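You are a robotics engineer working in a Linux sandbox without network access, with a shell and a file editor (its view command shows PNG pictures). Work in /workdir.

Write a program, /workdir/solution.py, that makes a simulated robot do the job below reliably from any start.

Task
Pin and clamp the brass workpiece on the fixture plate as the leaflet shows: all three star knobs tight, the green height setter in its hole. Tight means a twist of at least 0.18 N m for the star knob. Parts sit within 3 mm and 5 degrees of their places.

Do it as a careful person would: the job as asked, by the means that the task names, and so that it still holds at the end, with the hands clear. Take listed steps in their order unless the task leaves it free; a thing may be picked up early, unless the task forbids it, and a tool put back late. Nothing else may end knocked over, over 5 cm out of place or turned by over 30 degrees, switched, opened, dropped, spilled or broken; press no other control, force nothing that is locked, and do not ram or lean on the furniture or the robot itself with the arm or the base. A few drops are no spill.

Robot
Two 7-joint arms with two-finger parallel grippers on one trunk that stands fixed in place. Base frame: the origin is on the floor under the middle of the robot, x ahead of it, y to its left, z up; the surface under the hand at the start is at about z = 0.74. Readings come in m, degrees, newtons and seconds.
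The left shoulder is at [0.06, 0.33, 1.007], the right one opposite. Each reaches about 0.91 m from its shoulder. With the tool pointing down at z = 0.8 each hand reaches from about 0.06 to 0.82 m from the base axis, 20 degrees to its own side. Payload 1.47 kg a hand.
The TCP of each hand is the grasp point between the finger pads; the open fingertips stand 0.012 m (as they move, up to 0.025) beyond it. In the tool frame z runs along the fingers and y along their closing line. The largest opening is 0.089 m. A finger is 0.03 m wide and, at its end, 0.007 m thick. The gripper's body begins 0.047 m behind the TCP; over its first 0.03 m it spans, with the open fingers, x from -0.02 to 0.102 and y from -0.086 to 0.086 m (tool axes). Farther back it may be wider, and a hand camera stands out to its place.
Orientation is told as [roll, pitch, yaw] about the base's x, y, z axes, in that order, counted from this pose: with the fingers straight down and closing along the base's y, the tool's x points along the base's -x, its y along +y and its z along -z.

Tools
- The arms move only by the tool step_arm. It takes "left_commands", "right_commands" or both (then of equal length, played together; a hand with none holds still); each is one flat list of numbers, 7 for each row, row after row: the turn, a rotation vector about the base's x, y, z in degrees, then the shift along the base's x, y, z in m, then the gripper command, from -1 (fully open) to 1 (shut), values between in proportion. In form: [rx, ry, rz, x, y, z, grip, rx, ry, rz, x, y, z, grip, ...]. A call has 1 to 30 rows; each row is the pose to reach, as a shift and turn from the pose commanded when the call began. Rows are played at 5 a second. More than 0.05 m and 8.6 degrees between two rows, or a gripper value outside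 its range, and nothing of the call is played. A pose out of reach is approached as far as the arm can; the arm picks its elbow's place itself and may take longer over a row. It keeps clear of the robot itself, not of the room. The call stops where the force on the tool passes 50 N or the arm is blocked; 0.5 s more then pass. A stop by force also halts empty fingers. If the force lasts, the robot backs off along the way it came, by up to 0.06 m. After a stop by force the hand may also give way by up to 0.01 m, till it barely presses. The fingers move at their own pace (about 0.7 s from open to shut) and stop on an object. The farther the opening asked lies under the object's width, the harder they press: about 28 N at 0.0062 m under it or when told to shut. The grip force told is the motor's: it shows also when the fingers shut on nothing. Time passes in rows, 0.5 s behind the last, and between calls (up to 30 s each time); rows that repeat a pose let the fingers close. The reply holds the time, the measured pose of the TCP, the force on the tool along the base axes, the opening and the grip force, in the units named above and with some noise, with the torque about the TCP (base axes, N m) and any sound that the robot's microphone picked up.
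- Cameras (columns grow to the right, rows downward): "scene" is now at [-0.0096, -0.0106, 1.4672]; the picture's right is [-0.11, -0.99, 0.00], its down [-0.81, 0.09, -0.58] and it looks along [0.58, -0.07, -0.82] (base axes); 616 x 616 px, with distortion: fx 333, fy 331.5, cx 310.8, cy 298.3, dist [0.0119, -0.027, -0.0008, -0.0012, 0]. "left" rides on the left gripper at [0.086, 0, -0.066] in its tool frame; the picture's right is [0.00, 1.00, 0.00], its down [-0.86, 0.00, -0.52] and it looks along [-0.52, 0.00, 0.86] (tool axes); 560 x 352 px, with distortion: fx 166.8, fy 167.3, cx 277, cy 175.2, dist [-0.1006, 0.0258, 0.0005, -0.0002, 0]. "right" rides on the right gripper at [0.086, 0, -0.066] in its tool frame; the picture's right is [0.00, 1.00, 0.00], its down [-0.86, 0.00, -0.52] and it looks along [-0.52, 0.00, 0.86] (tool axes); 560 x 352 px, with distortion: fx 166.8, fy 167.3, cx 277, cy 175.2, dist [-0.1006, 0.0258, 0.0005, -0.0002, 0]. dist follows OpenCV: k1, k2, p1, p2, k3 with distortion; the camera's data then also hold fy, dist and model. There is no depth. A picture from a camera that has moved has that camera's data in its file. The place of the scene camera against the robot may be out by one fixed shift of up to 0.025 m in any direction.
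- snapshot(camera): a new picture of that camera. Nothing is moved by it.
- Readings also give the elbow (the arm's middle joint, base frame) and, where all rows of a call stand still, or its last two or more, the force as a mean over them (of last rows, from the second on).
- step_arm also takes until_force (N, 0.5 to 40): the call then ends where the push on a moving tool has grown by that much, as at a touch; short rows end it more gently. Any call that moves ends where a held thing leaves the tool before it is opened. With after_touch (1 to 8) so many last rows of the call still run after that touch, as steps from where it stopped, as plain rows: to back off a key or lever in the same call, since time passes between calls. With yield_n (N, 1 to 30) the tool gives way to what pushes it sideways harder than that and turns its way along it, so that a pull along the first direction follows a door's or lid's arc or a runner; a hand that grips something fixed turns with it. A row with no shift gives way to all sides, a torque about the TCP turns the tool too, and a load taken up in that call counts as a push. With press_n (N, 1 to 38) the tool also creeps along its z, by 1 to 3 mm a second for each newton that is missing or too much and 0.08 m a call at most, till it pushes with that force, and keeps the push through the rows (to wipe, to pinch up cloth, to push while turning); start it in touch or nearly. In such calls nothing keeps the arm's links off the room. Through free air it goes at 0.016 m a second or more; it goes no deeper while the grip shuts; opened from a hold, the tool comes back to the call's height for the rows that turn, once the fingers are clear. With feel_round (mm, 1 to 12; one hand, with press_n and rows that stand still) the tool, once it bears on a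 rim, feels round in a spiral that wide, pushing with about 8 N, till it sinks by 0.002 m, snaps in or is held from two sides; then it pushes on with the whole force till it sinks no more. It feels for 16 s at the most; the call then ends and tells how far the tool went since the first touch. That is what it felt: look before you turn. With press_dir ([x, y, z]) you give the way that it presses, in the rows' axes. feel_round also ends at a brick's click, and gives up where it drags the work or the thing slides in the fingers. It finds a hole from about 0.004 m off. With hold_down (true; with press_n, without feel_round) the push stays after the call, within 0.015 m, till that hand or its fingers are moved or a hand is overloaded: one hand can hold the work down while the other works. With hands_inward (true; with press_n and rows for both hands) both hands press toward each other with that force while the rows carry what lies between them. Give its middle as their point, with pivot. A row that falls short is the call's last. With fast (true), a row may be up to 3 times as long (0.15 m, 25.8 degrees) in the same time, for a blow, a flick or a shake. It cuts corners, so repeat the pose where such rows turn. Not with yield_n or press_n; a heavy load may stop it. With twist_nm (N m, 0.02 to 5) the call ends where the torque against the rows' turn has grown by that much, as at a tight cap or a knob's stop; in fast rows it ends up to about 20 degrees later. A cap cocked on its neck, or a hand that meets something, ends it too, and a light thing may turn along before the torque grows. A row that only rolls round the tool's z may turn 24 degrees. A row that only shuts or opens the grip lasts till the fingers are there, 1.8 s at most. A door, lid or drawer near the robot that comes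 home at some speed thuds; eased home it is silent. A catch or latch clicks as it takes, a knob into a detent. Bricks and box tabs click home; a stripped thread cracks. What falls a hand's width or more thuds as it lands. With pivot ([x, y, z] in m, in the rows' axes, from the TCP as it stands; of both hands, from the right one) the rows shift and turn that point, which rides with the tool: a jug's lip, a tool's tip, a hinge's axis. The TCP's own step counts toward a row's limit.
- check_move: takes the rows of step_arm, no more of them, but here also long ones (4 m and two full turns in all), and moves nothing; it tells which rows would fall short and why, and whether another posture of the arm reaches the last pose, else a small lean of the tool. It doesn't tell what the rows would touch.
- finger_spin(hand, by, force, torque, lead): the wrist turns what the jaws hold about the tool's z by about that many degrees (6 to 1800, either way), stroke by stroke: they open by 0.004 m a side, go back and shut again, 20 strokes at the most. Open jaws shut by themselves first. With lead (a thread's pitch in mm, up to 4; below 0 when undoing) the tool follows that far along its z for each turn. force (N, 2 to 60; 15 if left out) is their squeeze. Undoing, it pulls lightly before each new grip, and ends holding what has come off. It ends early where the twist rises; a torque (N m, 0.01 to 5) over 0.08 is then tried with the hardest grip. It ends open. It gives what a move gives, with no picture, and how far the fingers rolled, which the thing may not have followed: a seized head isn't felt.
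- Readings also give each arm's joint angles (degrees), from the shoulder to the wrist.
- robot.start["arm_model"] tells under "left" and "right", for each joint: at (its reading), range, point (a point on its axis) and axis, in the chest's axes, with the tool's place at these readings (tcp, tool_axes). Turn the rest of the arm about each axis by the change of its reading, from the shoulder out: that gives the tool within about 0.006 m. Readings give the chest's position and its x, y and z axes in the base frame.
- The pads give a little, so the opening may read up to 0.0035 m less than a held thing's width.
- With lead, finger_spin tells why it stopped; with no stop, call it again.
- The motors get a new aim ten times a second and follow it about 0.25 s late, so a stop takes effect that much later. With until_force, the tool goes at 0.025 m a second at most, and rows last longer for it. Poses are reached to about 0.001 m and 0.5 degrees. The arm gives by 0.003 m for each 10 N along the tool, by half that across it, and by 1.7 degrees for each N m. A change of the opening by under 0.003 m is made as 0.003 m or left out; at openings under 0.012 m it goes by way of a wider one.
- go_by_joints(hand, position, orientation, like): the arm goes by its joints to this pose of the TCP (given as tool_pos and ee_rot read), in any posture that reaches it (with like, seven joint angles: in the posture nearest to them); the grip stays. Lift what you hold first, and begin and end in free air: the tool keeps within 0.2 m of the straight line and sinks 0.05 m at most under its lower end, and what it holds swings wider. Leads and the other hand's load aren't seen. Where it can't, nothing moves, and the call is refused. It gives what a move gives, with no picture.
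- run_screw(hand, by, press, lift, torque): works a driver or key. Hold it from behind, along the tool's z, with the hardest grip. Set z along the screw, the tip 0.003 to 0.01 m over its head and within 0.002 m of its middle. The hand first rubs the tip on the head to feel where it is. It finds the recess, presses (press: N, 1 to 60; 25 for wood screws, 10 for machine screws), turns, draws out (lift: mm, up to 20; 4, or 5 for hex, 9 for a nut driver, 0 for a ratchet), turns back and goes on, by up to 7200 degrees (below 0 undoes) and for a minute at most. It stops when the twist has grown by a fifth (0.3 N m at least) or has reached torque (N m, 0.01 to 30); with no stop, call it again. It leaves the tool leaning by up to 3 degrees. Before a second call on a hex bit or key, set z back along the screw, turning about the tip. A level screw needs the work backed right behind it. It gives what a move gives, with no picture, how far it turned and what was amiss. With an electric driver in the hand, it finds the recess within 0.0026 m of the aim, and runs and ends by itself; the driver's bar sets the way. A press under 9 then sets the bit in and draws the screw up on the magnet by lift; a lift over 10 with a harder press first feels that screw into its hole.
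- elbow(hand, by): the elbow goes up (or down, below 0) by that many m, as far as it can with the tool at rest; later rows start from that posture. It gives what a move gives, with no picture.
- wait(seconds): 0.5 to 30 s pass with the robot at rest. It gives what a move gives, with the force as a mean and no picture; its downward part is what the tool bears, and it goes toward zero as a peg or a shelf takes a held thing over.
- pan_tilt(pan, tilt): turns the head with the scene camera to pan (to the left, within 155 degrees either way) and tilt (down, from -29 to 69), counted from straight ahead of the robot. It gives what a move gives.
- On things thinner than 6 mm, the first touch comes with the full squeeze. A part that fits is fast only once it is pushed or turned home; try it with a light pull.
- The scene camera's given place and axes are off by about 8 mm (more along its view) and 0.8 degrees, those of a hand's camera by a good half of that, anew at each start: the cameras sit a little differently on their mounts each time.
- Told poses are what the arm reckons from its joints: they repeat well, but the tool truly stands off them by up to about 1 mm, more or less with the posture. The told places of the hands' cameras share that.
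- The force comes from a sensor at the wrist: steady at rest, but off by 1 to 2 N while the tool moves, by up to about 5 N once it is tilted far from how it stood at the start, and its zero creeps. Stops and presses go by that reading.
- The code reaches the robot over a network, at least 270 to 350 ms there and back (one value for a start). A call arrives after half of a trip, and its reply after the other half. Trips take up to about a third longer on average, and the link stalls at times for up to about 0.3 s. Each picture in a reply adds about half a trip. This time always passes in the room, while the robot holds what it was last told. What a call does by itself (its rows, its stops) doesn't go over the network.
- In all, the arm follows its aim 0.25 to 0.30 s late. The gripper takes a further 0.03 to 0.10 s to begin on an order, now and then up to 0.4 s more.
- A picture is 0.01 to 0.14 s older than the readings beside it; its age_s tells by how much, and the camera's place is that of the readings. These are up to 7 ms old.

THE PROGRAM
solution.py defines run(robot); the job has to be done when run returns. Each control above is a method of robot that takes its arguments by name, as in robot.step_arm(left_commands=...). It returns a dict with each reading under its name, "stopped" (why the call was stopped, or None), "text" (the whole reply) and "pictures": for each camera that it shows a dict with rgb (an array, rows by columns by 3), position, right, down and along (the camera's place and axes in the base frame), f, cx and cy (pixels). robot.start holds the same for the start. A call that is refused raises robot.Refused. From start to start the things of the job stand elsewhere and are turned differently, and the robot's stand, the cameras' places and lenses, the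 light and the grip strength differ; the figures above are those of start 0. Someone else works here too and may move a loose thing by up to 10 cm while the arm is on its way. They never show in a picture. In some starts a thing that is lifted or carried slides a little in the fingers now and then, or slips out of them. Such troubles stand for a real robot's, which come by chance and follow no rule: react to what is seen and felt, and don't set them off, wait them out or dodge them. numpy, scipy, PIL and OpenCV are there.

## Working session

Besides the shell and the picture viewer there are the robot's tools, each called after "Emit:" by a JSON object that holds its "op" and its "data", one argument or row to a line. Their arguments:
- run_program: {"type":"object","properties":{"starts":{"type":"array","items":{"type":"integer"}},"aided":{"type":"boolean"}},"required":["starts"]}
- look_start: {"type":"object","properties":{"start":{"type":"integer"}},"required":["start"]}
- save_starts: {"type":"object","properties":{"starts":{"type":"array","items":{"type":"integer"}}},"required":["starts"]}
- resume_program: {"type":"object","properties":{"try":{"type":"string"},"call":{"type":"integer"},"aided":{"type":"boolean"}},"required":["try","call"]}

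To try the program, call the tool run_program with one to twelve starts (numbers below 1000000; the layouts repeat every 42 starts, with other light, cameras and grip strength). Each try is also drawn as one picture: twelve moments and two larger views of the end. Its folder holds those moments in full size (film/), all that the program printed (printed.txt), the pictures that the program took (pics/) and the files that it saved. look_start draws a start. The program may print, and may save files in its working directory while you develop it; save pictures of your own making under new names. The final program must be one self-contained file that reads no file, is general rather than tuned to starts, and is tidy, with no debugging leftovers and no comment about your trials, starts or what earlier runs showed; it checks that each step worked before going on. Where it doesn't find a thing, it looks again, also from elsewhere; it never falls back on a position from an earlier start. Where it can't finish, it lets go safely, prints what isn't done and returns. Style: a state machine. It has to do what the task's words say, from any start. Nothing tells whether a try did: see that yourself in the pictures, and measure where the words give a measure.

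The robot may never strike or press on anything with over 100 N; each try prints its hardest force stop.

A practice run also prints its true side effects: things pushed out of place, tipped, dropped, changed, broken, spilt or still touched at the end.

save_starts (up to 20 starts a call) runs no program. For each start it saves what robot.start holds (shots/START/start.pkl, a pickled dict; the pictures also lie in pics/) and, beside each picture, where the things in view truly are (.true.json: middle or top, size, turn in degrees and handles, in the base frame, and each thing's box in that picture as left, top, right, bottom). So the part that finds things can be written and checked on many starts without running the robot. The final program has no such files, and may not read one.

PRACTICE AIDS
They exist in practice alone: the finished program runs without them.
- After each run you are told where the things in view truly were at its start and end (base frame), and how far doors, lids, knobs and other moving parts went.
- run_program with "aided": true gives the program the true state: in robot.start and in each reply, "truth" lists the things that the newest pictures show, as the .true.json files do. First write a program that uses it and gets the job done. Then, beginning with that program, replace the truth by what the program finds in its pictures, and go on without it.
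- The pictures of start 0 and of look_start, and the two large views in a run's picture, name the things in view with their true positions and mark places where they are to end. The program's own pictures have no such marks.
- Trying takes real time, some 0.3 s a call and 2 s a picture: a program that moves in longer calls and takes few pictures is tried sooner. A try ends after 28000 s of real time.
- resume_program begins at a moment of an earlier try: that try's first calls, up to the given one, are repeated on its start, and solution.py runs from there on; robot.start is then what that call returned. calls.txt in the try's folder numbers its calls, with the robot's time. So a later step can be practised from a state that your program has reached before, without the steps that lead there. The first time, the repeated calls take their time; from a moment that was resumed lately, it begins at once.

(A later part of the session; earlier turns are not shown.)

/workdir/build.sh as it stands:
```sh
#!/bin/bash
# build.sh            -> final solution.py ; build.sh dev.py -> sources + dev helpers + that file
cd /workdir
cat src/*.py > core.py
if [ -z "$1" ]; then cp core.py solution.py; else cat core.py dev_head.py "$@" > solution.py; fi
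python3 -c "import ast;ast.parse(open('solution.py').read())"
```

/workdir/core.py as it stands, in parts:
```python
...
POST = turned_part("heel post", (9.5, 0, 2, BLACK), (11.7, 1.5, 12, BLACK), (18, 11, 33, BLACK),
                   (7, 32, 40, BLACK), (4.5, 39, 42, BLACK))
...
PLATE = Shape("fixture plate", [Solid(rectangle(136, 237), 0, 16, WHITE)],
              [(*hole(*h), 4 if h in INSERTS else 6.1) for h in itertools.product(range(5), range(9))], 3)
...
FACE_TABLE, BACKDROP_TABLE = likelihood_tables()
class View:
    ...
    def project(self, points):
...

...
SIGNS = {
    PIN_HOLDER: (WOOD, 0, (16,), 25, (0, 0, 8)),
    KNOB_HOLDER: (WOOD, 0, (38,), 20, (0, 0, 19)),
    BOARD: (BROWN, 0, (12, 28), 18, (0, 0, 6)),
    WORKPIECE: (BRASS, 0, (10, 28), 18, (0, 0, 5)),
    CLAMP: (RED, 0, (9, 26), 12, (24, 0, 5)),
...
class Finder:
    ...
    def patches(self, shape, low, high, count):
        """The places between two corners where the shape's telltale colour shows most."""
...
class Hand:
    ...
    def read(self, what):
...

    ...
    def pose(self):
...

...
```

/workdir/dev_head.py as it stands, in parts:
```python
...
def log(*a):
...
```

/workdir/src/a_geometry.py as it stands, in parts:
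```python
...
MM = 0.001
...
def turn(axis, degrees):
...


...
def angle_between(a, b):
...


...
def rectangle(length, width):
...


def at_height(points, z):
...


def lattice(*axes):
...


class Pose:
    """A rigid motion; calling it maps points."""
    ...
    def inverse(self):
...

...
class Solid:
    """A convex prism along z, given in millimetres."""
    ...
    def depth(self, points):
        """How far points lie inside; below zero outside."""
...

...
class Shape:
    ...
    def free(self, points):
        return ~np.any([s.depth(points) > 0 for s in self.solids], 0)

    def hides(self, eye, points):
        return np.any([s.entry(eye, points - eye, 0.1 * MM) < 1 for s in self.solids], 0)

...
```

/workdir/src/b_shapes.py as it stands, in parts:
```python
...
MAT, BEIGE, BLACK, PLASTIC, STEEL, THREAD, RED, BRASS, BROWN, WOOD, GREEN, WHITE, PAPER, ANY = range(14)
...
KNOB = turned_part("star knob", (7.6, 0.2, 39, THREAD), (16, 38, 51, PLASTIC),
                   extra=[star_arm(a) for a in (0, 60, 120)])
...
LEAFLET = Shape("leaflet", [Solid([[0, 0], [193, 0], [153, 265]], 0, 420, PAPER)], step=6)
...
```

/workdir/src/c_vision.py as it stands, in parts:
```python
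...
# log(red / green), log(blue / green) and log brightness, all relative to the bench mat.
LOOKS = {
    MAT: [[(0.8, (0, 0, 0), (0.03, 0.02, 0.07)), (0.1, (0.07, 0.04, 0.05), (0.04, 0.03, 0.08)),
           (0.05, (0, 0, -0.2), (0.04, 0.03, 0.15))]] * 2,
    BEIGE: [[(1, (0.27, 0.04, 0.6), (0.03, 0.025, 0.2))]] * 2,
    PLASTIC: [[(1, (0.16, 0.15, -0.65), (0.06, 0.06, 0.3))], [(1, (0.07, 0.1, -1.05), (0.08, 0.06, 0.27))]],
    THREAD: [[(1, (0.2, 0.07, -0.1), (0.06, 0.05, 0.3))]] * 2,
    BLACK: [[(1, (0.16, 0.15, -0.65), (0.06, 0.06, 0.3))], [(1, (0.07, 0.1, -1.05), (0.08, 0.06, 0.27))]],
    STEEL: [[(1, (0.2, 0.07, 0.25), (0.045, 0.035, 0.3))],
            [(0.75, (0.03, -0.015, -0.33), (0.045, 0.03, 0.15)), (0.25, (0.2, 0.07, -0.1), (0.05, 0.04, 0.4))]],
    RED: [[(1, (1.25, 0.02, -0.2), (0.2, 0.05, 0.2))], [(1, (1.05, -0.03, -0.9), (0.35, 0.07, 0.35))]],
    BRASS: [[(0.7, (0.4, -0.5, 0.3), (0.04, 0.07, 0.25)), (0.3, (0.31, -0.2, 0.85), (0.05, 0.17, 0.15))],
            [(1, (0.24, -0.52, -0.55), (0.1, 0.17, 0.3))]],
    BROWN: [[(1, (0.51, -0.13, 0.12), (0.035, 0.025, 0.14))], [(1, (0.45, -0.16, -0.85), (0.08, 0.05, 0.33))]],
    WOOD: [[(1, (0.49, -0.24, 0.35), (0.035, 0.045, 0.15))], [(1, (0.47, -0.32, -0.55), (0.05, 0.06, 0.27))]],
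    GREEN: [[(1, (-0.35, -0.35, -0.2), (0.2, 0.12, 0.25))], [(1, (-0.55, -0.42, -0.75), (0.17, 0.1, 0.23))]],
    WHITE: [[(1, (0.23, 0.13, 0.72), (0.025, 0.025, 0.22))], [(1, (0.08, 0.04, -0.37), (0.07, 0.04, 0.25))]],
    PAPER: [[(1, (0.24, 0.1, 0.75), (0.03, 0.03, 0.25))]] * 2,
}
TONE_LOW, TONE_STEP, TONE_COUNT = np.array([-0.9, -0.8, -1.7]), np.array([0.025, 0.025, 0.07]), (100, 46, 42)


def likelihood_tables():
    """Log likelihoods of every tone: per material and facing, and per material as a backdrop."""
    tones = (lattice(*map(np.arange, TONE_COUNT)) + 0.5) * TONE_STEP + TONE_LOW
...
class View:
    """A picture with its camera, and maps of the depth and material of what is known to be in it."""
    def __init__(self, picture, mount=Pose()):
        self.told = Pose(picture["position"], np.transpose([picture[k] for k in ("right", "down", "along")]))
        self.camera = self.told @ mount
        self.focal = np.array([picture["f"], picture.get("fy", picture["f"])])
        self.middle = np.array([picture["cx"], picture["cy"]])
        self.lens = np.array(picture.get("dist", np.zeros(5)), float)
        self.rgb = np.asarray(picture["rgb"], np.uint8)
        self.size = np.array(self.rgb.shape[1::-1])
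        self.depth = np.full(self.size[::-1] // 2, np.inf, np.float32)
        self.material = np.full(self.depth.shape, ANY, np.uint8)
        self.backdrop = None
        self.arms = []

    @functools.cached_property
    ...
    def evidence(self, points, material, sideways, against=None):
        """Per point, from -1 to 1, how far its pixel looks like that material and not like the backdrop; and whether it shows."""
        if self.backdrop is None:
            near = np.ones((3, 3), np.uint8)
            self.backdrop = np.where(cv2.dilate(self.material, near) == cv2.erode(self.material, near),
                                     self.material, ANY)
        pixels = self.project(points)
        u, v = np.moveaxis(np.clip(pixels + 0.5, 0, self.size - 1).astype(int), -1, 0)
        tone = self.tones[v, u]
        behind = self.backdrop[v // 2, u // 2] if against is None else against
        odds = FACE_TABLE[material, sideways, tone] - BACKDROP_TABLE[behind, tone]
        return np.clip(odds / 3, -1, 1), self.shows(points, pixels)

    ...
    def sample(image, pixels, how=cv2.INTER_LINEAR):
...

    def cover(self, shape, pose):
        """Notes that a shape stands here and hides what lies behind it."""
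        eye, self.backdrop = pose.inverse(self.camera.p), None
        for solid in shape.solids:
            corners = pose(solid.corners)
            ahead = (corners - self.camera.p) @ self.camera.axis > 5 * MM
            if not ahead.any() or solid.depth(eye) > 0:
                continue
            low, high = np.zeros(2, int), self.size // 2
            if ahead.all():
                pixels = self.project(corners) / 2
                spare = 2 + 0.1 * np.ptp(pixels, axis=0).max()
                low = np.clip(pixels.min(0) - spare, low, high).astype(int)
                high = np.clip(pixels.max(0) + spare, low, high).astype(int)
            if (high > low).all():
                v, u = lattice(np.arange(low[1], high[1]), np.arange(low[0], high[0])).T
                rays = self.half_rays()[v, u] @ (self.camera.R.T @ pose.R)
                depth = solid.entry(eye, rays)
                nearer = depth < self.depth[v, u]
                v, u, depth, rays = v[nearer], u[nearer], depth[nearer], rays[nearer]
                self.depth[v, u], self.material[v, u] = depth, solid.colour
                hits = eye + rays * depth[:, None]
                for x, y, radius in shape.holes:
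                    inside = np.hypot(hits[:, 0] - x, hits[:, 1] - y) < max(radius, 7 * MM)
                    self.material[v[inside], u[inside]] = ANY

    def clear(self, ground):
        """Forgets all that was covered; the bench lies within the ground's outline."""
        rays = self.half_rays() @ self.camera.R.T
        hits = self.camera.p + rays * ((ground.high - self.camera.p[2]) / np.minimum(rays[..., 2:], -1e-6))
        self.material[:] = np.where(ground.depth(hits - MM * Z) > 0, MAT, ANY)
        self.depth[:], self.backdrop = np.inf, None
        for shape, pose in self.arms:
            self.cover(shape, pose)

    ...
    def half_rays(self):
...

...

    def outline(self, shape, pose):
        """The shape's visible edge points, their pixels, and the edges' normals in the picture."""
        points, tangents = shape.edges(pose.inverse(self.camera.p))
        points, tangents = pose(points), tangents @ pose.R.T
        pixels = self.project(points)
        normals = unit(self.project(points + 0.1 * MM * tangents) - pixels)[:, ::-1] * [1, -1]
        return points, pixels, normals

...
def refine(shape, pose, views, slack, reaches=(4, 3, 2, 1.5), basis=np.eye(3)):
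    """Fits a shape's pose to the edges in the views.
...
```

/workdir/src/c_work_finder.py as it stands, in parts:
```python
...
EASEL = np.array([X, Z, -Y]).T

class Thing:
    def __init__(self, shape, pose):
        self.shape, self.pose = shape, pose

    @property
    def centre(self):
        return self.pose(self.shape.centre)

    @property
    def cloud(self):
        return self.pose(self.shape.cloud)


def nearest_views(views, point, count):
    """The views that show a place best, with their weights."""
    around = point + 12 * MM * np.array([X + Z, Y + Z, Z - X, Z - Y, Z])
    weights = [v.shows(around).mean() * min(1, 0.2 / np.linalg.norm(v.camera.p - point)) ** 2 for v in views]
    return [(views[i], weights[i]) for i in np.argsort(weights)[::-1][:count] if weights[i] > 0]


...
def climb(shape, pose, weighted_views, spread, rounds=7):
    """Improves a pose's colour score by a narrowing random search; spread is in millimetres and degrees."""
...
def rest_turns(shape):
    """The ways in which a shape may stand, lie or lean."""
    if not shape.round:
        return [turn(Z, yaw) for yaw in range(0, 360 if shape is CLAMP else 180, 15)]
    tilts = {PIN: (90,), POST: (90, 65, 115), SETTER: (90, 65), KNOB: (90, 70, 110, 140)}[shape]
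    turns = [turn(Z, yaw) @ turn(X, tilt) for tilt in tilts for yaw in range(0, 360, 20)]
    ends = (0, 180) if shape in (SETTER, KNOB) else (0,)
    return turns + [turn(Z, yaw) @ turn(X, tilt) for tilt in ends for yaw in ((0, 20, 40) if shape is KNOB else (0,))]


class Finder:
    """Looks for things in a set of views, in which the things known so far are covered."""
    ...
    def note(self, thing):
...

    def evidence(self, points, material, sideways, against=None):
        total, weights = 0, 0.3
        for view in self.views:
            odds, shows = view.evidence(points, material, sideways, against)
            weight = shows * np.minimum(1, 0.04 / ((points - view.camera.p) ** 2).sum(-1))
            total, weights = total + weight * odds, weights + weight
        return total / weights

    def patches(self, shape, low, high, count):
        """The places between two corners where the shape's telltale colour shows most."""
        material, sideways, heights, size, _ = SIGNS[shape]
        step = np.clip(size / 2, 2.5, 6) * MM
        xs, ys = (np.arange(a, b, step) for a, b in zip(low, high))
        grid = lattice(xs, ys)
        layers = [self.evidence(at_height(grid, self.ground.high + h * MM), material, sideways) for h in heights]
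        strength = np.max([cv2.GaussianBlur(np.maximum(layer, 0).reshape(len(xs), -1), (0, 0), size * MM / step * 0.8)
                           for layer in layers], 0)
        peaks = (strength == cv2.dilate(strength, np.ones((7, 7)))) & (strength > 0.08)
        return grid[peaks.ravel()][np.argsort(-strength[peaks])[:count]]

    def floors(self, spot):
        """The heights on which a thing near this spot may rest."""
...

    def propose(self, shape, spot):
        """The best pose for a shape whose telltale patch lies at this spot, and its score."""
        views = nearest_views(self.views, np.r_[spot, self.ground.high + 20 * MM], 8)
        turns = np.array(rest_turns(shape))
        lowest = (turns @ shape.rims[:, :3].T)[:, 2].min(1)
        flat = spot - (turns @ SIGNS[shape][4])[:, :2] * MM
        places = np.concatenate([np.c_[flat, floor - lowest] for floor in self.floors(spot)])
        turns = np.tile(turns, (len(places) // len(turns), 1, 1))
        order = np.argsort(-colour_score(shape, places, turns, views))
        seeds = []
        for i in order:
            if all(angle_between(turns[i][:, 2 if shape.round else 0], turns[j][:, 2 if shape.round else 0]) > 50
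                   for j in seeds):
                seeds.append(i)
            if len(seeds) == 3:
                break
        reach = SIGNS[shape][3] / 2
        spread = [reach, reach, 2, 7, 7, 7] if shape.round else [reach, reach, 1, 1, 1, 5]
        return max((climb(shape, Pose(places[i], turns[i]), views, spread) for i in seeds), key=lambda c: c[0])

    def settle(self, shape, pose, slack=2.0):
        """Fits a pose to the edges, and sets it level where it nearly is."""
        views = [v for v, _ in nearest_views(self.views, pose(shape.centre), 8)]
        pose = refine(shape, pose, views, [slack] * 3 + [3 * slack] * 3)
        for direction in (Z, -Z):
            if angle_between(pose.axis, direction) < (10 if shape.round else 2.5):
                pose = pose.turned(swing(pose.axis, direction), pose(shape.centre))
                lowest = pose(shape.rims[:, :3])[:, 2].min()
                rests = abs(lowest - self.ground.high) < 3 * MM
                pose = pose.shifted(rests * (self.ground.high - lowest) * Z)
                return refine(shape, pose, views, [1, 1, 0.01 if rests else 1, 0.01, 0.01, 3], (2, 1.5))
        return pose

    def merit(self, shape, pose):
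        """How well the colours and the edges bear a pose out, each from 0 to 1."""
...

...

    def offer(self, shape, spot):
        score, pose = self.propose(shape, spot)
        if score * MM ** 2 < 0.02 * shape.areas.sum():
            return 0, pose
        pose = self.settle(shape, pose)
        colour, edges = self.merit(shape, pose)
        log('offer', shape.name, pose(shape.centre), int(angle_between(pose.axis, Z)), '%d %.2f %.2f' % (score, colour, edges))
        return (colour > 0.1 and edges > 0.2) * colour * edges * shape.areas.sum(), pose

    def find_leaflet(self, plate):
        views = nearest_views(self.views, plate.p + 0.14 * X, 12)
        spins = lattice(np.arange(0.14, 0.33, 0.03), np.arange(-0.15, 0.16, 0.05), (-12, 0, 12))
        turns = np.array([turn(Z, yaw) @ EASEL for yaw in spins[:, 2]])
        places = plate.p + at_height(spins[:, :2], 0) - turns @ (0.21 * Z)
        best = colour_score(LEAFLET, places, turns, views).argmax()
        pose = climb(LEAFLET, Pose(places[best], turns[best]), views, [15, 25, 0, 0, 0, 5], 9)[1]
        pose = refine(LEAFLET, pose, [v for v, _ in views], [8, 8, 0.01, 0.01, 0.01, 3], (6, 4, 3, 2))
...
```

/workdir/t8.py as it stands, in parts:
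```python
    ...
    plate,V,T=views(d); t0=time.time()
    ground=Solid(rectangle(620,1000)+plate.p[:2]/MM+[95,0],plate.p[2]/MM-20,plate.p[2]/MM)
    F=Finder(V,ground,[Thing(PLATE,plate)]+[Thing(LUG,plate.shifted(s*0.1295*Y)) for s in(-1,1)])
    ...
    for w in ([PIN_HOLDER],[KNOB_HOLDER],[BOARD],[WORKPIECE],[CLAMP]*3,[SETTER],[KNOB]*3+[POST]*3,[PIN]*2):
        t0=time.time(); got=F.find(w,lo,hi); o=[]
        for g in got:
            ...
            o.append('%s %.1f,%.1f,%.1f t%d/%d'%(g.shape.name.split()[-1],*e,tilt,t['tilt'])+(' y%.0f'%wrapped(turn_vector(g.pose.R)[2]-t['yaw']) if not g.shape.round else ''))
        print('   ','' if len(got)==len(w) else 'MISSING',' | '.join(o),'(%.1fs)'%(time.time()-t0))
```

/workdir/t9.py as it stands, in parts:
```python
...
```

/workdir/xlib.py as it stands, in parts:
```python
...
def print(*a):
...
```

```bash
cd /workdir && python3 - <<'EOF'
s=open('src/c_vision.py').read()
a=s.index('LOOKS = {'); b=s.index('TONE_LOW, TONE_STEP')
s=s[:a]+'''LOOKS = {
    MAT: [[(0.85, (0, 0, 0), (0.03, 0.02, 0.06)), (0.1, (0.07, 0.04, 0.05), (0.04, 0.025, 0.08)),
           (0.05, (0, 0, -0.2), (0.04, 0.03, 0.15))]] * 2,
    BEIGE: [[(1, (0.25, 0.04, 0.58), (0.025, 0.02, 0.14))]] * 2,
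    BLACK: [[(0.7, (0.18, 0.19, -0.45), (0.03, 0.03, 0.25)), (0.3, (0.08, 0.09, -0.4), (0.04, 0.035, 0.2))],
            [(0.6, (0, 0.08, -1.1), (0.05, 0.045, 0.22)), (0.4, (0.15, 0.18, -0.9), (0.045, 0.035, 0.22))]],
    PLASTIC: [[(0.7, (0.22, 0.14, -0.4), (0.025, 0.025, 0.25)), (0.3, (0.14, 0.08, -0.45), (0.04, 0.03, 0.25))],
              [(0.5, (0.2, 0.13, -0.75), (0.035, 0.03, 0.3)), (0.5, (0.06, 0.04, -1.1), (0.06, 0.04, 0.3))]],
    STEEL: [[(0.8, (0.22, 0.08, 0.45), (0.035, 0.025, 0.22)), (0.2, (0.15, 0.04, 0.1), (0.05, 0.03, 0.25))],
            [(0.7, (0.01, -0.03, -0.3), (0.035, 0.022, 0.12)), (0.3, (0.16, 0.03, -0.05), (0.06, 0.035, 0.3))]],
    THREAD: [[(1, (0.21, 0.06, 0), (0.035, 0.025, 0.22))],
             [(0.4, (0.23, 0.08, 0), (0.03, 0.025, 0.3)), (0.6, (0.12, 0.03, -0.3), (0.05, 0.03, 0.16))]],
    RED: [[(1, (1.25, 0.02, -0.1), (0.17, 0.035, 0.16))], [(1, (1.1, -0.04, -0.9), (0.35, 0.05, 0.3))]],
    BRASS: [[(0.75, (0.41, -0.5, 0.35), (0.04, 0.08, 0.2)), (0.25, (0.31, -0.2, 0.9), (0.05, 0.17, 0.15))],
            [(1, (0.22, -0.55, -0.5), (0.11, 0.17, 0.25))]],
    BROWN: [[(1, (0.51, -0.14, 0.13), (0.03, 0.022, 0.12))], [(1, (0.45, -0.18, -0.8), (0.08, 0.05, 0.25))]],
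    WOOD: [[(1, (0.49, -0.25, 0.4), (0.035, 0.04, 0.13))], [(1, (0.47, -0.33, -0.48), (0.05, 0.05, 0.2))]],
    GREEN: [[(1, (-0.37, -0.39, -0.1), (0.17, 0.08, 0.2))], [(1, (-0.6, -0.43, -0.63), (0.12, 0.07, 0.21))]],
    WHITE: [[(0.9, (0.22, 0.13, 0.8), (0.022, 0.022, 0.18)), (0.1, (0.22, 0.12, 0.3), (0.025, 0.025, 0.2))],
            [(0.4, (0.15, 0.09, 0), (0.035, 0.025, 0.3)), (0.6, (0.03, 0.02, -0.4), (0.04, 0.025, 0.17))]],
    PAPER: [[(1, (0.24, 0.09, 0.7), (0.025, 0.022, 0.25))]] * 2,
}
'''+s[b:]
s=s.replace('''        self.backdrop = None
        self.arms = []
''','''        self.in_hole = np.zeros(self.depth.shape, bool)
        self.backdrop = None
        self.arms = []
''')
s=s.replace('''            self.backdrop = np.where(cv2.dilate(self.material, near) == cv2.erode(self.material, near),
                                     self.material, ANY)''','''            plain = (cv2.dilate(self.material, near) == cv2.erode(self.material, near)) & ~self.in_hole
            self.backdrop = np.where(plain, self.material, ANY)''')
s=s.replace('''                for x, y, radius in shape.holes:
                    inside = np.hypot(hits[:, 0] - x, hits[:, 1] - y) < max(radius, 7 * MM)
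                    self.material[v[inside], u[inside]] = ANY
''','''                self.in_hole[v, u] = False
                for x, y, _ in shape.holes:
                    self.in_hole[v, u] |= np.hypot(hits[:, 0] - x, hits[:, 1] - y) < 7.5 * MM
''')
a=s.index('    def clear(self, ground):'); b=s.index('        for shape, pose in self.arms:')
s=s[:a]+'''    def clear(self, ground=None):
        """Forgets all that was covered, but for the robot's own hands."""
        self.depth[:], self.material[:], self.in_hole[:], self.backdrop = np.inf, ANY, False, None
        if ground:
            rays = self.half_rays() @ self.camera.R.T
            way = (ground.level - self.camera.p[2]) / np.minimum(rays[..., 2:], -1e-3)
            self.material[:] = ground.material_at(self.camera.p + rays * way)
'''+s[b:]
open('src/c_vision.py','w').write(s)

s=open('src/c_work_finder.py').read()
s=s.replace('self.ground.high','self.ground.level')
s=s.replace('''def nearest_views(''','''class Ground:
    """The bench tops round the plate, mapped by their materials."""
    CELL = 5 * MM

    def __init__(self, views, plate):
        self.level, self.corner, self.count = plate.p[2], plate.p[:2] - (0.3, 0.66), (150, 260)
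        self.points = at_height(self.corner + lattice(*map(np.arange, self.count)) * self.CELL, self.level)
        for view in views:
            view.clear()
        self.map = np.full(self.count, ANY, np.uint8)
        mat, beige = (cv2.morphologyEx((self.bare(views, self.points, [m])[0] > 0.5).reshape(self.count).astype(np.uint8),
                                       cv2.MORPH_OPEN, np.ones((4, 4))) for m in (MAT, BEIGE))
        mat = cv2.fillConvexPoly(mat, cv2.convexHull(cv2.findNonZero(mat)), 1)
        beige = cv2.morphologyEx(beige, cv2.MORPH_CLOSE, np.ones((17, 17))) & ~cv2.dilate(mat, np.ones((7, 7)))
        self.map[beige > 0] = BEIGE
        self.map[cv2.erode(mat, np.ones((3, 3))) > 0] = MAT

    @staticmethod
    def bare(views, points, materials):
        """Per point, the share of the views that see bench top through it, and their weight."""
        total, weights = 0, 1e-3
        for view in views:
            odds, shows = zip(*(view.evidence(points, m, 0, ANY) for m in materials))
            weight = shows[0] * view.weight(points)
            total, weights = total + weight * (np.max(odds, 0) > -0.3), weights + weight
        return total / weights, weights

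    def material_at(self, points):
        cells = np.round((points[..., :2] - self.corner) / self.CELL)
        inside = ((cells >= 0) & (cells < self.count)).all(-1)
        i, j = np.moveaxis(np.where(inside[..., None], cells, 0).astype(int), -1, 0)
        return np.where(inside, self.map[i, j], ANY)

    def clutter(self, views, known):
        """Points that fill whatever else stands on the benches."""
        share, weight = self.bare(views, self.points, (MAT, BEIGE))
        taken = (self.map.ravel() != ANY) & (share < 0.2) & (weight > 0.3)
        for thing in known:
            taken &= np.linalg.norm(thing.shape.nearest(thing.pose.inverse(self.points)), axis=1) > 12 * MM
        taken = cv2.morphologyEx(taken.reshape(self.count).astype(np.uint8), cv2.MORPH_OPEN, np.ones((2, 2)))
        feet = self.points[cv2.dilate(taken, np.ones((2, 2))).ravel() > 0]
        columns = feet[:, None] + np.arange(0.004, 0.15, 0.006)[:, None] * Z
        solid = self.bare(views, columns, (MAT, BEIGE))[0] < 0.2
        solid[:, :-1] |= solid[:, 1:]
        return columns[np.logical_and.accumulate(solid, 1)]


def nearest_views(''')
s=s.replace("weights = [v.shows(around).mean() * min(1, 0.2 / np.linalg.norm(v.camera.p - point)) ** 2 for v in views]","weights = [v.shows(around).mean() * v.weight(point) for v in views]")
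s=s.replace("weight = shows * np.minimum(1, 0.04 / ((points - view.camera.p) ** 2).sum(-1))","weight = shows * view.weight(points)")
s=s.replace('''        return [self.ground.level] + tops
''','''        return [self.ground.level] + tops + [top - 11 * MM for top in tops]
''')
s=s.replace('''        return (colour > 0.1 and edges > 0.2) * colour * edges * shape.areas.sum(), pose
''','''        lowest = pose(shape.rims[:, :3])[:, 2].min()
        afloat = min(abs(lowest - floor) for floor in self.floors(pose(shape.centre)[:2]) + self.floors(spot))
        plausible = colour > 0.1 and edges > 0.3
        return plausible * colour * edges ** 2 * shape.areas.sum() / (1 + (afloat / (4 * MM)) ** 2), pose
''')
s=s.replace('''    turns = [turn(Z, yaw) @ turn(X, tilt) for tilt in tilts for yaw in range(0, 360, 20)]
''','''    turns = [turn(Z, yaw) @ turn(X, tilt) for tilt in tilts for yaw in range(0, 360, 20)]
    if shape is KNOB:
        turns += [way @ turn(Z, 30) for way in turns[:18]]
''')
open('src/c_work_finder.py','w').write(s)
s=open('src/c_vision.py').read()
s=s.replace('''    def outline(self, shape, pose):''','''    def weight(self, points):
        return np.minimum(1, 0.2 ** 2 / ((points - self.camera.p) ** 2).sum(-1))

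    def outline(self, shape, pose):''')
open('src/c_vision.py','w').write(s)
s=open('src/a_geometry.py').read()
s=s.replace('''    def hides(self, eye, points):''','''    def gap(self, points):
        """About how far points lie outside; below zero inside."""
        return -np.max([s.depth(points) for s in self.solids], 0)

    def hides(self, eye, points):''')
s=s.replace("return ~np.any([s.depth(points) > 0 for s in self.solids], 0)","return self.gap(points) >= 0")
open('src/a_geometry.py','w').write(s)
s=open('src/c_work_finder.py').read()
s=s.replace("taken &= np.linalg.norm(thing.shape.nearest(thing.pose.inverse(self.points)), axis=1) > 12 * MM","""for lift in (0, 15 * MM):
                taken[taken] = thing.shape.gap(thing.pose.inverse(self.points[taken] + lift * Z)) > 10 * MM""")
open('src/c_work_finder.py','w').write(s)
s=open('t8.py').read()
s=s.replace("ground=Solid(rectangle(620,1000)+plate.p[:2]/MM+[95,0],plate.p[2]/MM-20,plate.p[2]/MM)","ground=Ground(V,plate)")
s=s.replace("        print('   ','' if","        o=[x for x in o if '-q' not in sys.argv or np.abs(np.array(x.split()[1].split(','),float)).max()>2.2 or abs(eval(x.split()[2][1:].replace('/','-')))>3]\n        if o or len(got)<len(w): print('   ','' if")
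s+='''    t0=time.time(); C=ground.clutter(V,F.known)
    im=np.array([(60,120,60),(170,190,200)]+[(0,0,0)]*12,np.uint8)[ground.map]
    im=cv2.resize(im,None,fx=3,fy=3,interpolation=0)
    for c in C[np.argsort(C[:,2])]:
        i,j=((c[:2]-ground.corner)/ground.CELL*3).round().astype(int); im[i:i+3,j:j+3]=(255,min(255,(c[2]-.74)*1700),0)
    for t in F.known:
        for c in t.cloud:
            i,j=((c[:2]-ground.corner)/ground.CELL*3+1).round().astype(int); im[i:i+1,j:j+1]=(0,0,255)
    cv2.imwrite(f'v/g_{d}.png',im[::-1,::-1]); print('   clutter',len(C),round(time.time()-t0,1))
'''
open('t8.py','w').write(s)
EOF
./build.sh; (python3 t8.py -q 009_start{0,3,8} > v/o1.txt & python3 t8.py -q 009_start{12,14,20,21} > v/o2.txt; wait); cat v/o1.txt v/o2.txt; python3 -c "
import cv2,numpy as np
I=[cv2.imread(f'v/g_009_start{s}.png') for s in (0,3,8,14)]
cv2.imwrite('v/a.png',np.vstack([np.hstack(I[:2]),np.hstack(I[2:])]))"
```

```text
009_start0 leaflet [  7.809 -21.04 ] 10.0 5.2
     pin 70.9,28.4,1.2 t25/0 (1.9s)
   clutter 12848 0.8
009_start3 leaflet [2.239 4.502] 0.2 3.3
     pin -250.9,-737.0,8.4 t0/0 (1.6s)
   clutter 10962 0.7
009_start8 leaflet [  7.656 -18.973] -0.2 3.7
     knob 0.8,1.3,-2.1 t94/90 (5.7s)
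   clutter 9590 0.6
009_start12 leaflet [2.624 3.206] 0.4 5.6
    MISSING  (5.1s)
   clutter 11191 0.6
009_start14 leaflet [5.461 3.928] 0.5 3.1
     knob 1.2,0.4,-2.3 t94/99 | knob -4.6,-17.6,-19.8 t81/124 (4.9s)
   clutter 11166 0.5
009_start20 leaflet [ 6.557 -6.96 ] 8.9 3.8
     pin 94.8,-219.1,-11.6 t87/0 (1.7s)
   clutter 9569 0.5
009_start21 leaflet [ 12.784 -19.316] 9.0 2.2
     knob 1.8,1.8,-3.7 t95/90 (5.1s)
     pin 373.7,-329.4,-11.8 t93/0 | pin 349.5,68.1,0.4 t20/0 (1.4s)
   clutter 11703 0.4
```

View /workdir/v/a.png

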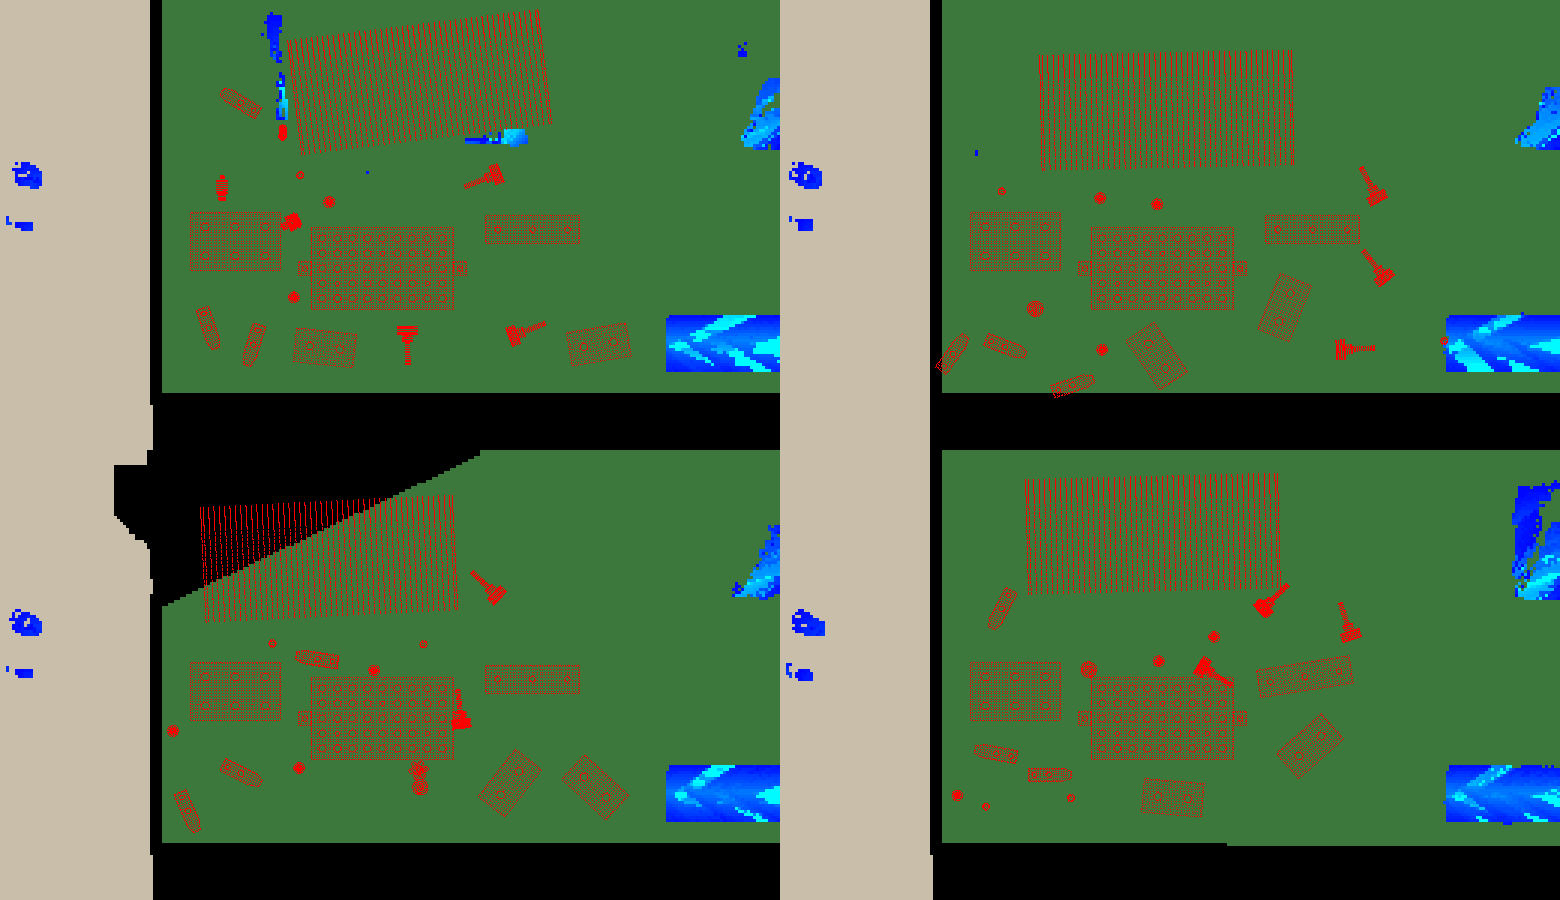

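```bash
cd /workdir && python3 - <<'EOF'
s=open('src/c_work_finder.py').read()
a=s.index('class Ground:'); b=s.index('    @staticmethod\n    def bare')
s=s[:a]+'''class Ground:
    """The bench tops round the plate, mapped by their materials."""
    CELL = 5 * MM

    def __init__(self, views, plate):
        self.level, self.corner, self.count = plate.p[2], plate.p[:2] - (0.3, 0.66), (150, 260)
        self.points = at_height(self.corner + lattice(*map(np.arange, self.count)) * self.CELL, self.level)
        for view in views:
            view.clear()
        self.mat_share, beige_share = (self.bare(views, self.points, [m])[0].reshape(self.count) for m in (MAT, BEIGE))
        mat, beige = (reshaped(share > 0.5, cv2.MORPH_OPEN, 4) for share in (self.mat_share, beige_share))
        mat = cv2.fillConvexPoly(mat.astype(np.uint8), cv2.convexHull(cv2.findNonZero(mat.astype(np.uint8))), 1)
        self.map = np.full(self.count, ANY, np.uint8)
        self.map[reshaped(beige, cv2.MORPH_CLOSE, 17) & ~reshaped(mat, cv2.MORPH_DILATE, 7)] = BEIGE
        self.map[reshaped(mat, cv2.MORPH_ERODE, 3)] = MAT
        self.foreign = np.zeros(self.count, bool)

'''+s[b:]
s=s.replace('''class Thing:''','''def reshaped(mask, how, size):
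    return cv2.morphologyEx(mask.astype(np.uint8), how, np.ones((size, size))) > 0


class Thing:''')
a=s.index('    def material_at('); b=s.index('def nearest_views')
s=s[:a]+'''    def material_at(self, points):
        cells = np.round((points[..., :2] - self.corner) / self.CELL)
        inside = ((cells >= 0) & (cells < self.count)).all(-1)
        i, j = np.moveaxis(np.where(inside[..., None], cells, 0).astype(int), -1, 0)
        return np.where(inside & ~self.foreign[i, j], self.map[i, j], ANY)

    def leaflet(self, plate):
        """Where the leaflet's foot covers the mat behind the plate."""
        seen = np.clip(self.mat_share * 3, 0, 1).astype(np.float32)
        depths, sides = lattice(np.arange(-12.5, 60, 5), np.arange(-222.5, 225, 5)).T
        pattern = np.where((depths > 0) & (np.abs(sides) < 210), -1, 1) * np.minimum(1, 20 / np.abs(depths))
        spots = lattice(np.arange(0.12, 0.34, 0.004), np.arange(-0.2, 0.2, 0.008)) + plate.p[:2]
        best = (-np.inf, None)
        for yaw in np.arange(-20, 21, 1.0):
            cells = (spots[:, None] + np.c_[depths, sides] @ turn(Z, -yaw)[:2, :2] * MM - self.corner) / self.CELL
            scores = View.sample(seen, cells[..., ::-1]) @ pattern
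            if scores.max() > best[0]:
                axes = turn(Z, yaw) @ EASEL
                best = scores.max(), Pose(np.r_[spots[scores.argmax()], self.level] - axes @ (0.21 * Z), axes)
        return best[1]

    def taken(self, views, known):
        """The cells on which something stands that is not known."""
        share, weight = self.bare(views, self.points, (MAT, BEIGE))
        taken = (self.map.ravel() != ANY) & (share < 0.2) & (weight > 0.3)
        for thing, lift in itertools.product(known, (0, 15 * MM)):
            taken[taken] = thing.shape.gap(thing.pose.inverse(self.points[taken] + lift * Z)) > 10 * MM
        return reshaped(taken.reshape(self.count), cv2.MORPH_OPEN, 2)

    def rule_out_neighbours(self, views, known):
        self.foreign = reshaped(reshaped(self.taken(views, known), cv2.MORPH_OPEN, 13), cv2.MORPH_DILATE, 9)

    def clutter(self, views, known):
        """Points that fill whatever else stands on the benches."""
        feet = self.points[reshaped(self.taken(views, known), cv2.MORPH_DILATE, 3).ravel()]
        if not len(feet):
            return feet
        columns = feet[:, None] + np.arange(0.004, 0.15, 0.006)[:, None] * Z
        solid = self.bare(views, columns, (MAT, BEIGE))[0] < 0.2
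        return columns[np.logical_or.accumulate(solid[:, ::-1], 1)[:, ::-1]]


'''+s[b:]
a=s.index('    def find_leaflet')
s=s[:a]+'''    def find_leaflet(self, plate):
        views = [v for v, _ in nearest_views(self.views, plate.p + 0.14 * X, 12)]
        self.note(Thing(LEAFLET, refine(LEAFLET, self.ground.leaflet(plate), views, [3, 6, 0.01, 0.01, 0.01, 1])))
        return self.known[-1]
'''
s=s.replace('''        return max((climb(shape, Pose(places[i], turns[i]), views, spread) for i in seeds), key=lambda c: c[0])
''','''        climbed = [climb(shape, Pose(places[i], turns[i]), views, spread) for i in seeds]
        enough = max(0.7 * max(score for score, _ in climbed), 0.02 * shape.areas.sum() / MM ** 2)
        return [pose for score, pose in climbed if score >= enough]
''')
s=s.replace('"""The best pose for a shape whose telltale patch lies at this spot, and its score."""','"""The likeliest poses for a shape whose telltale patch lies at this spot."""')
s=s.replace('''            if all(angle_between(turns[i][:, 2 if shape.round else 0], turns[j][:, 2 if shape.round else 0]) > 50
                   for j in seeds):
                seeds.append(i)
            if len(seeds) == 3:
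                break
''','''            if all(angle_between(turns[i] @ along, turns[j] @ along) > 35 for j in seeds):
                seeds.append(i)
            if len(seeds) == (4 if shape.round else 2):
                break
''').replace("        seeds = []\n","        seeds, along = [], Z if shape.round else X\n")
a=s.index('    def offer('); b=s.index('    def find_leaflet')
s=s[:a]+'''    def worth(self, shape, pose):
        """How much speaks for a shape in this pose; zero where it is not believable."""
        colour, edges = self.merit(shape, pose)
        rims = pose(shape.rims[:, :3])
        foot = rims[rims[:, 2].argmin()]
        afloat = min(abs(foot[2] - floor) for floor in self.floors(foot[:2]))
        worth = colour * edges ** 2 / (1 + (afloat / (4 * MM)) ** 2)
        log('offer', shape.name, pose(shape.centre), int(angle_between(pose.axis, Z)), '%.1f %.2f %.2f %.3f' % (afloat / MM, colour, edges, worth))
        return worth * shape.areas.sum() * (worth > 0.03)

    def offer(self, shape, spot):
        poses = [self.settle(shape, pose) for pose in self.propose(shape, spot)]
        return max([(0, None)] + [(self.worth(shape, pose), pose) for pose in poses], key=lambda offer: offer[0])

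'''+s[b:]
open('src/c_work_finder.py','w').write(s)
s=open('t8.py').read()
s=s.replace("        t0=time.time(); got=","        if w[0] is KNOB: ground.rule_out_neighbours(V,F.known); F=Finder(V,ground,F.known)\n        t0=time.time(); got=")
open('t8.py','w').write(s)
EOF
./build.sh; (python3 t8.py -q 009_start{0,3,8} > v/o1.txt & python3 t8.py -q 009_start{12,14,20,21} > v/o2.txt; wait); cat v/o1.txt v/o2.txt; python3 t8.py -v 009_start12 | grep -E 'offer (heel|dowel)' | sort | uniq | head -40
```

```text
009_start0 leaflet [ 5.766 -6.764] 0.4 9.1
   clutter 33557 0.6
009_start3 leaflet [2.318 4.685] 0.2 8.9
   clutter 29873 0.6
009_start8 leaflet [ 6.826 -1.832] -0.3 7.7
     knob 0.8,1.3,-2.1 t94/90 (7.7s)
   clutter 29845 0.5
009_start12 leaflet [2.62  3.341] 0.3 9.6
    MISSING  (6.5s)
   clutter 29970 0.8
009_start14 leaflet [5.456 4.143] 0.4 9.9
    MISSING knob 1.2,0.4,-2.3 t94/99 (6.0s)
   clutter 40967 0.9
009_start20 leaflet [ 4.797 -2.976] -0.1 9.0
   clutter 30135 0.5
009_start21 leaflet [4.478 4.549] 0.1 4.4
    MISSING  (4.7s)
     pin 97.4,-512.5,-11.6 t96/0 (1.6s)
   clutter 28656 0.5
offer dowel pin [0.35  0.185 0.758] 0 0.0 0.51 0.70 0.251
offer dowel pin [0.477 0.046 0.758] 0 0.0 0.57 0.69 0.273
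offer heel post [ 0.402 -0.177  0.751] 110 1.3 0.77 0.40 0.110
offer heel post [ 0.402 -0.18   0.752] 138 5.1 0.77 0.41 0.051
offer heel post [ 0.403 -0.18   0.754] 76 3.5 0.77 0.34 0.050
offer heel post [ 0.405 -0.177  0.754] 61 0.6 0.73 0.37 0.095
offer heel post [ 0.51  -0.416  0.751] 119 2.7 0.71 0.38 0.071
offer heel post [ 0.511 -0.414  0.75 ] 54 5.8 0.73 0.39 0.036
offer heel post [ 0.513 -0.412  0.755] 57 0.0 0.72 0.36 0.095
offer heel post [ 0.513 -0.415  0.749] 129 5.8 0.75 0.40 0.039
offer heel post [ 0.613 -0.253  0.746] 125 7.7 0.83 0.38 0.026
offer heel post [ 0.613 -0.253  0.746] 78 4.9 0.76 0.35 0.038
offer heel post [ 0.616 -0.252  0.751] 86 2.1 0.81 0.33 0.071
offer heel post [ 0.617 -0.255  0.753] 98 2.2 0.83 0.36 0.084
offer heel post [ 0.63  -0.075  0.761] 0 0.0 0.62 0.71 0.308
offer heel post [0.734 0.117 0.761] 0 0.0 0.57 0.75 0.316
offer heel post [0.735 0.117 0.756] 159 4.4 0.54 0.57 0.079
```

```bash
cd /workdir && cat > t10.py <<'EOF'
from t9 import *
import core
np.set_printoptions(suppress=True, precision=3, linewidth=200)
core.log=print
R=[]
for d,pt,sh in (('009_start12',[.543,-.035,.766],POST),('009_start14',[.723,-.178,.769],KNOB)):
    plate,V,T=views(d); pt=np.array(pt)
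    ground=Ground(V,plate)
    F=Finder(V,ground,[Thing(PLATE,plate)]); F.find_leaflet(plate)
    sp=F.patches(sh,pt[:2]-.05,pt[:2]+.05,5); print(sp)
    print([ (h,F.evidence(np.array([[*pt[:2],.74+h/1000]]),SIGNS[sh][0],1)) for h in (12,20,27,35)])
    ims=[]
    for v,w in nearest_views(V,pt,4):
        v.evidence(pt[None],BLACK,1)
        bd=cv2.resize(v.backdrop.astype(np.uint8),None,fx=2,fy=2,interpolation=0)
        e=np.clip((FACE_TABLE[SIGNS[sh][0],1][v.tones]-BACKDROP_TABLE[bd,v.tones])/3,-1,1)
        c=v.project(pt).astype(int); im=np.pad((e*127+128).astype(np.uint8),60)[c[1]:c[1]+120,c[0]:c[0]+120]
        ims.append(cv2.resize(im,None,fx=3,fy=3,interpolation=0))
    R.append(np.hstack(ims))
    for s in sp: print(F.offer(sh,s)[0])
cv2.imwrite('v/a.png',np.vstack(R))
EOF
python3 t10.py
```

```text
[[ 0.543 -0.032]]
[(12, array([0.])), (20, array([-0.432])), (27, array([0.212])), (35, array([0.692]))]
0
[[ 0.697 -0.18 ]]
[(12, array([-0.837])), (20, array([-0.633])), (27, array([-0.893])), (35, array([-0.809]))]
offer star knob [ 0.718 -0.196  0.749] 81 3.6 0.20 0.42 0.020
offer star knob [ 0.728 -0.184  0.751] 89 4.7 0.25 0.44 0.020
offer star knob [ 0.688 -0.17   0.772] 130 0.5 0.19 0.45 0.037
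offer star knob [ 0.725 -0.17   0.746] 78 4.4 0.21 0.45 0.020
0.00017218593412195664
```

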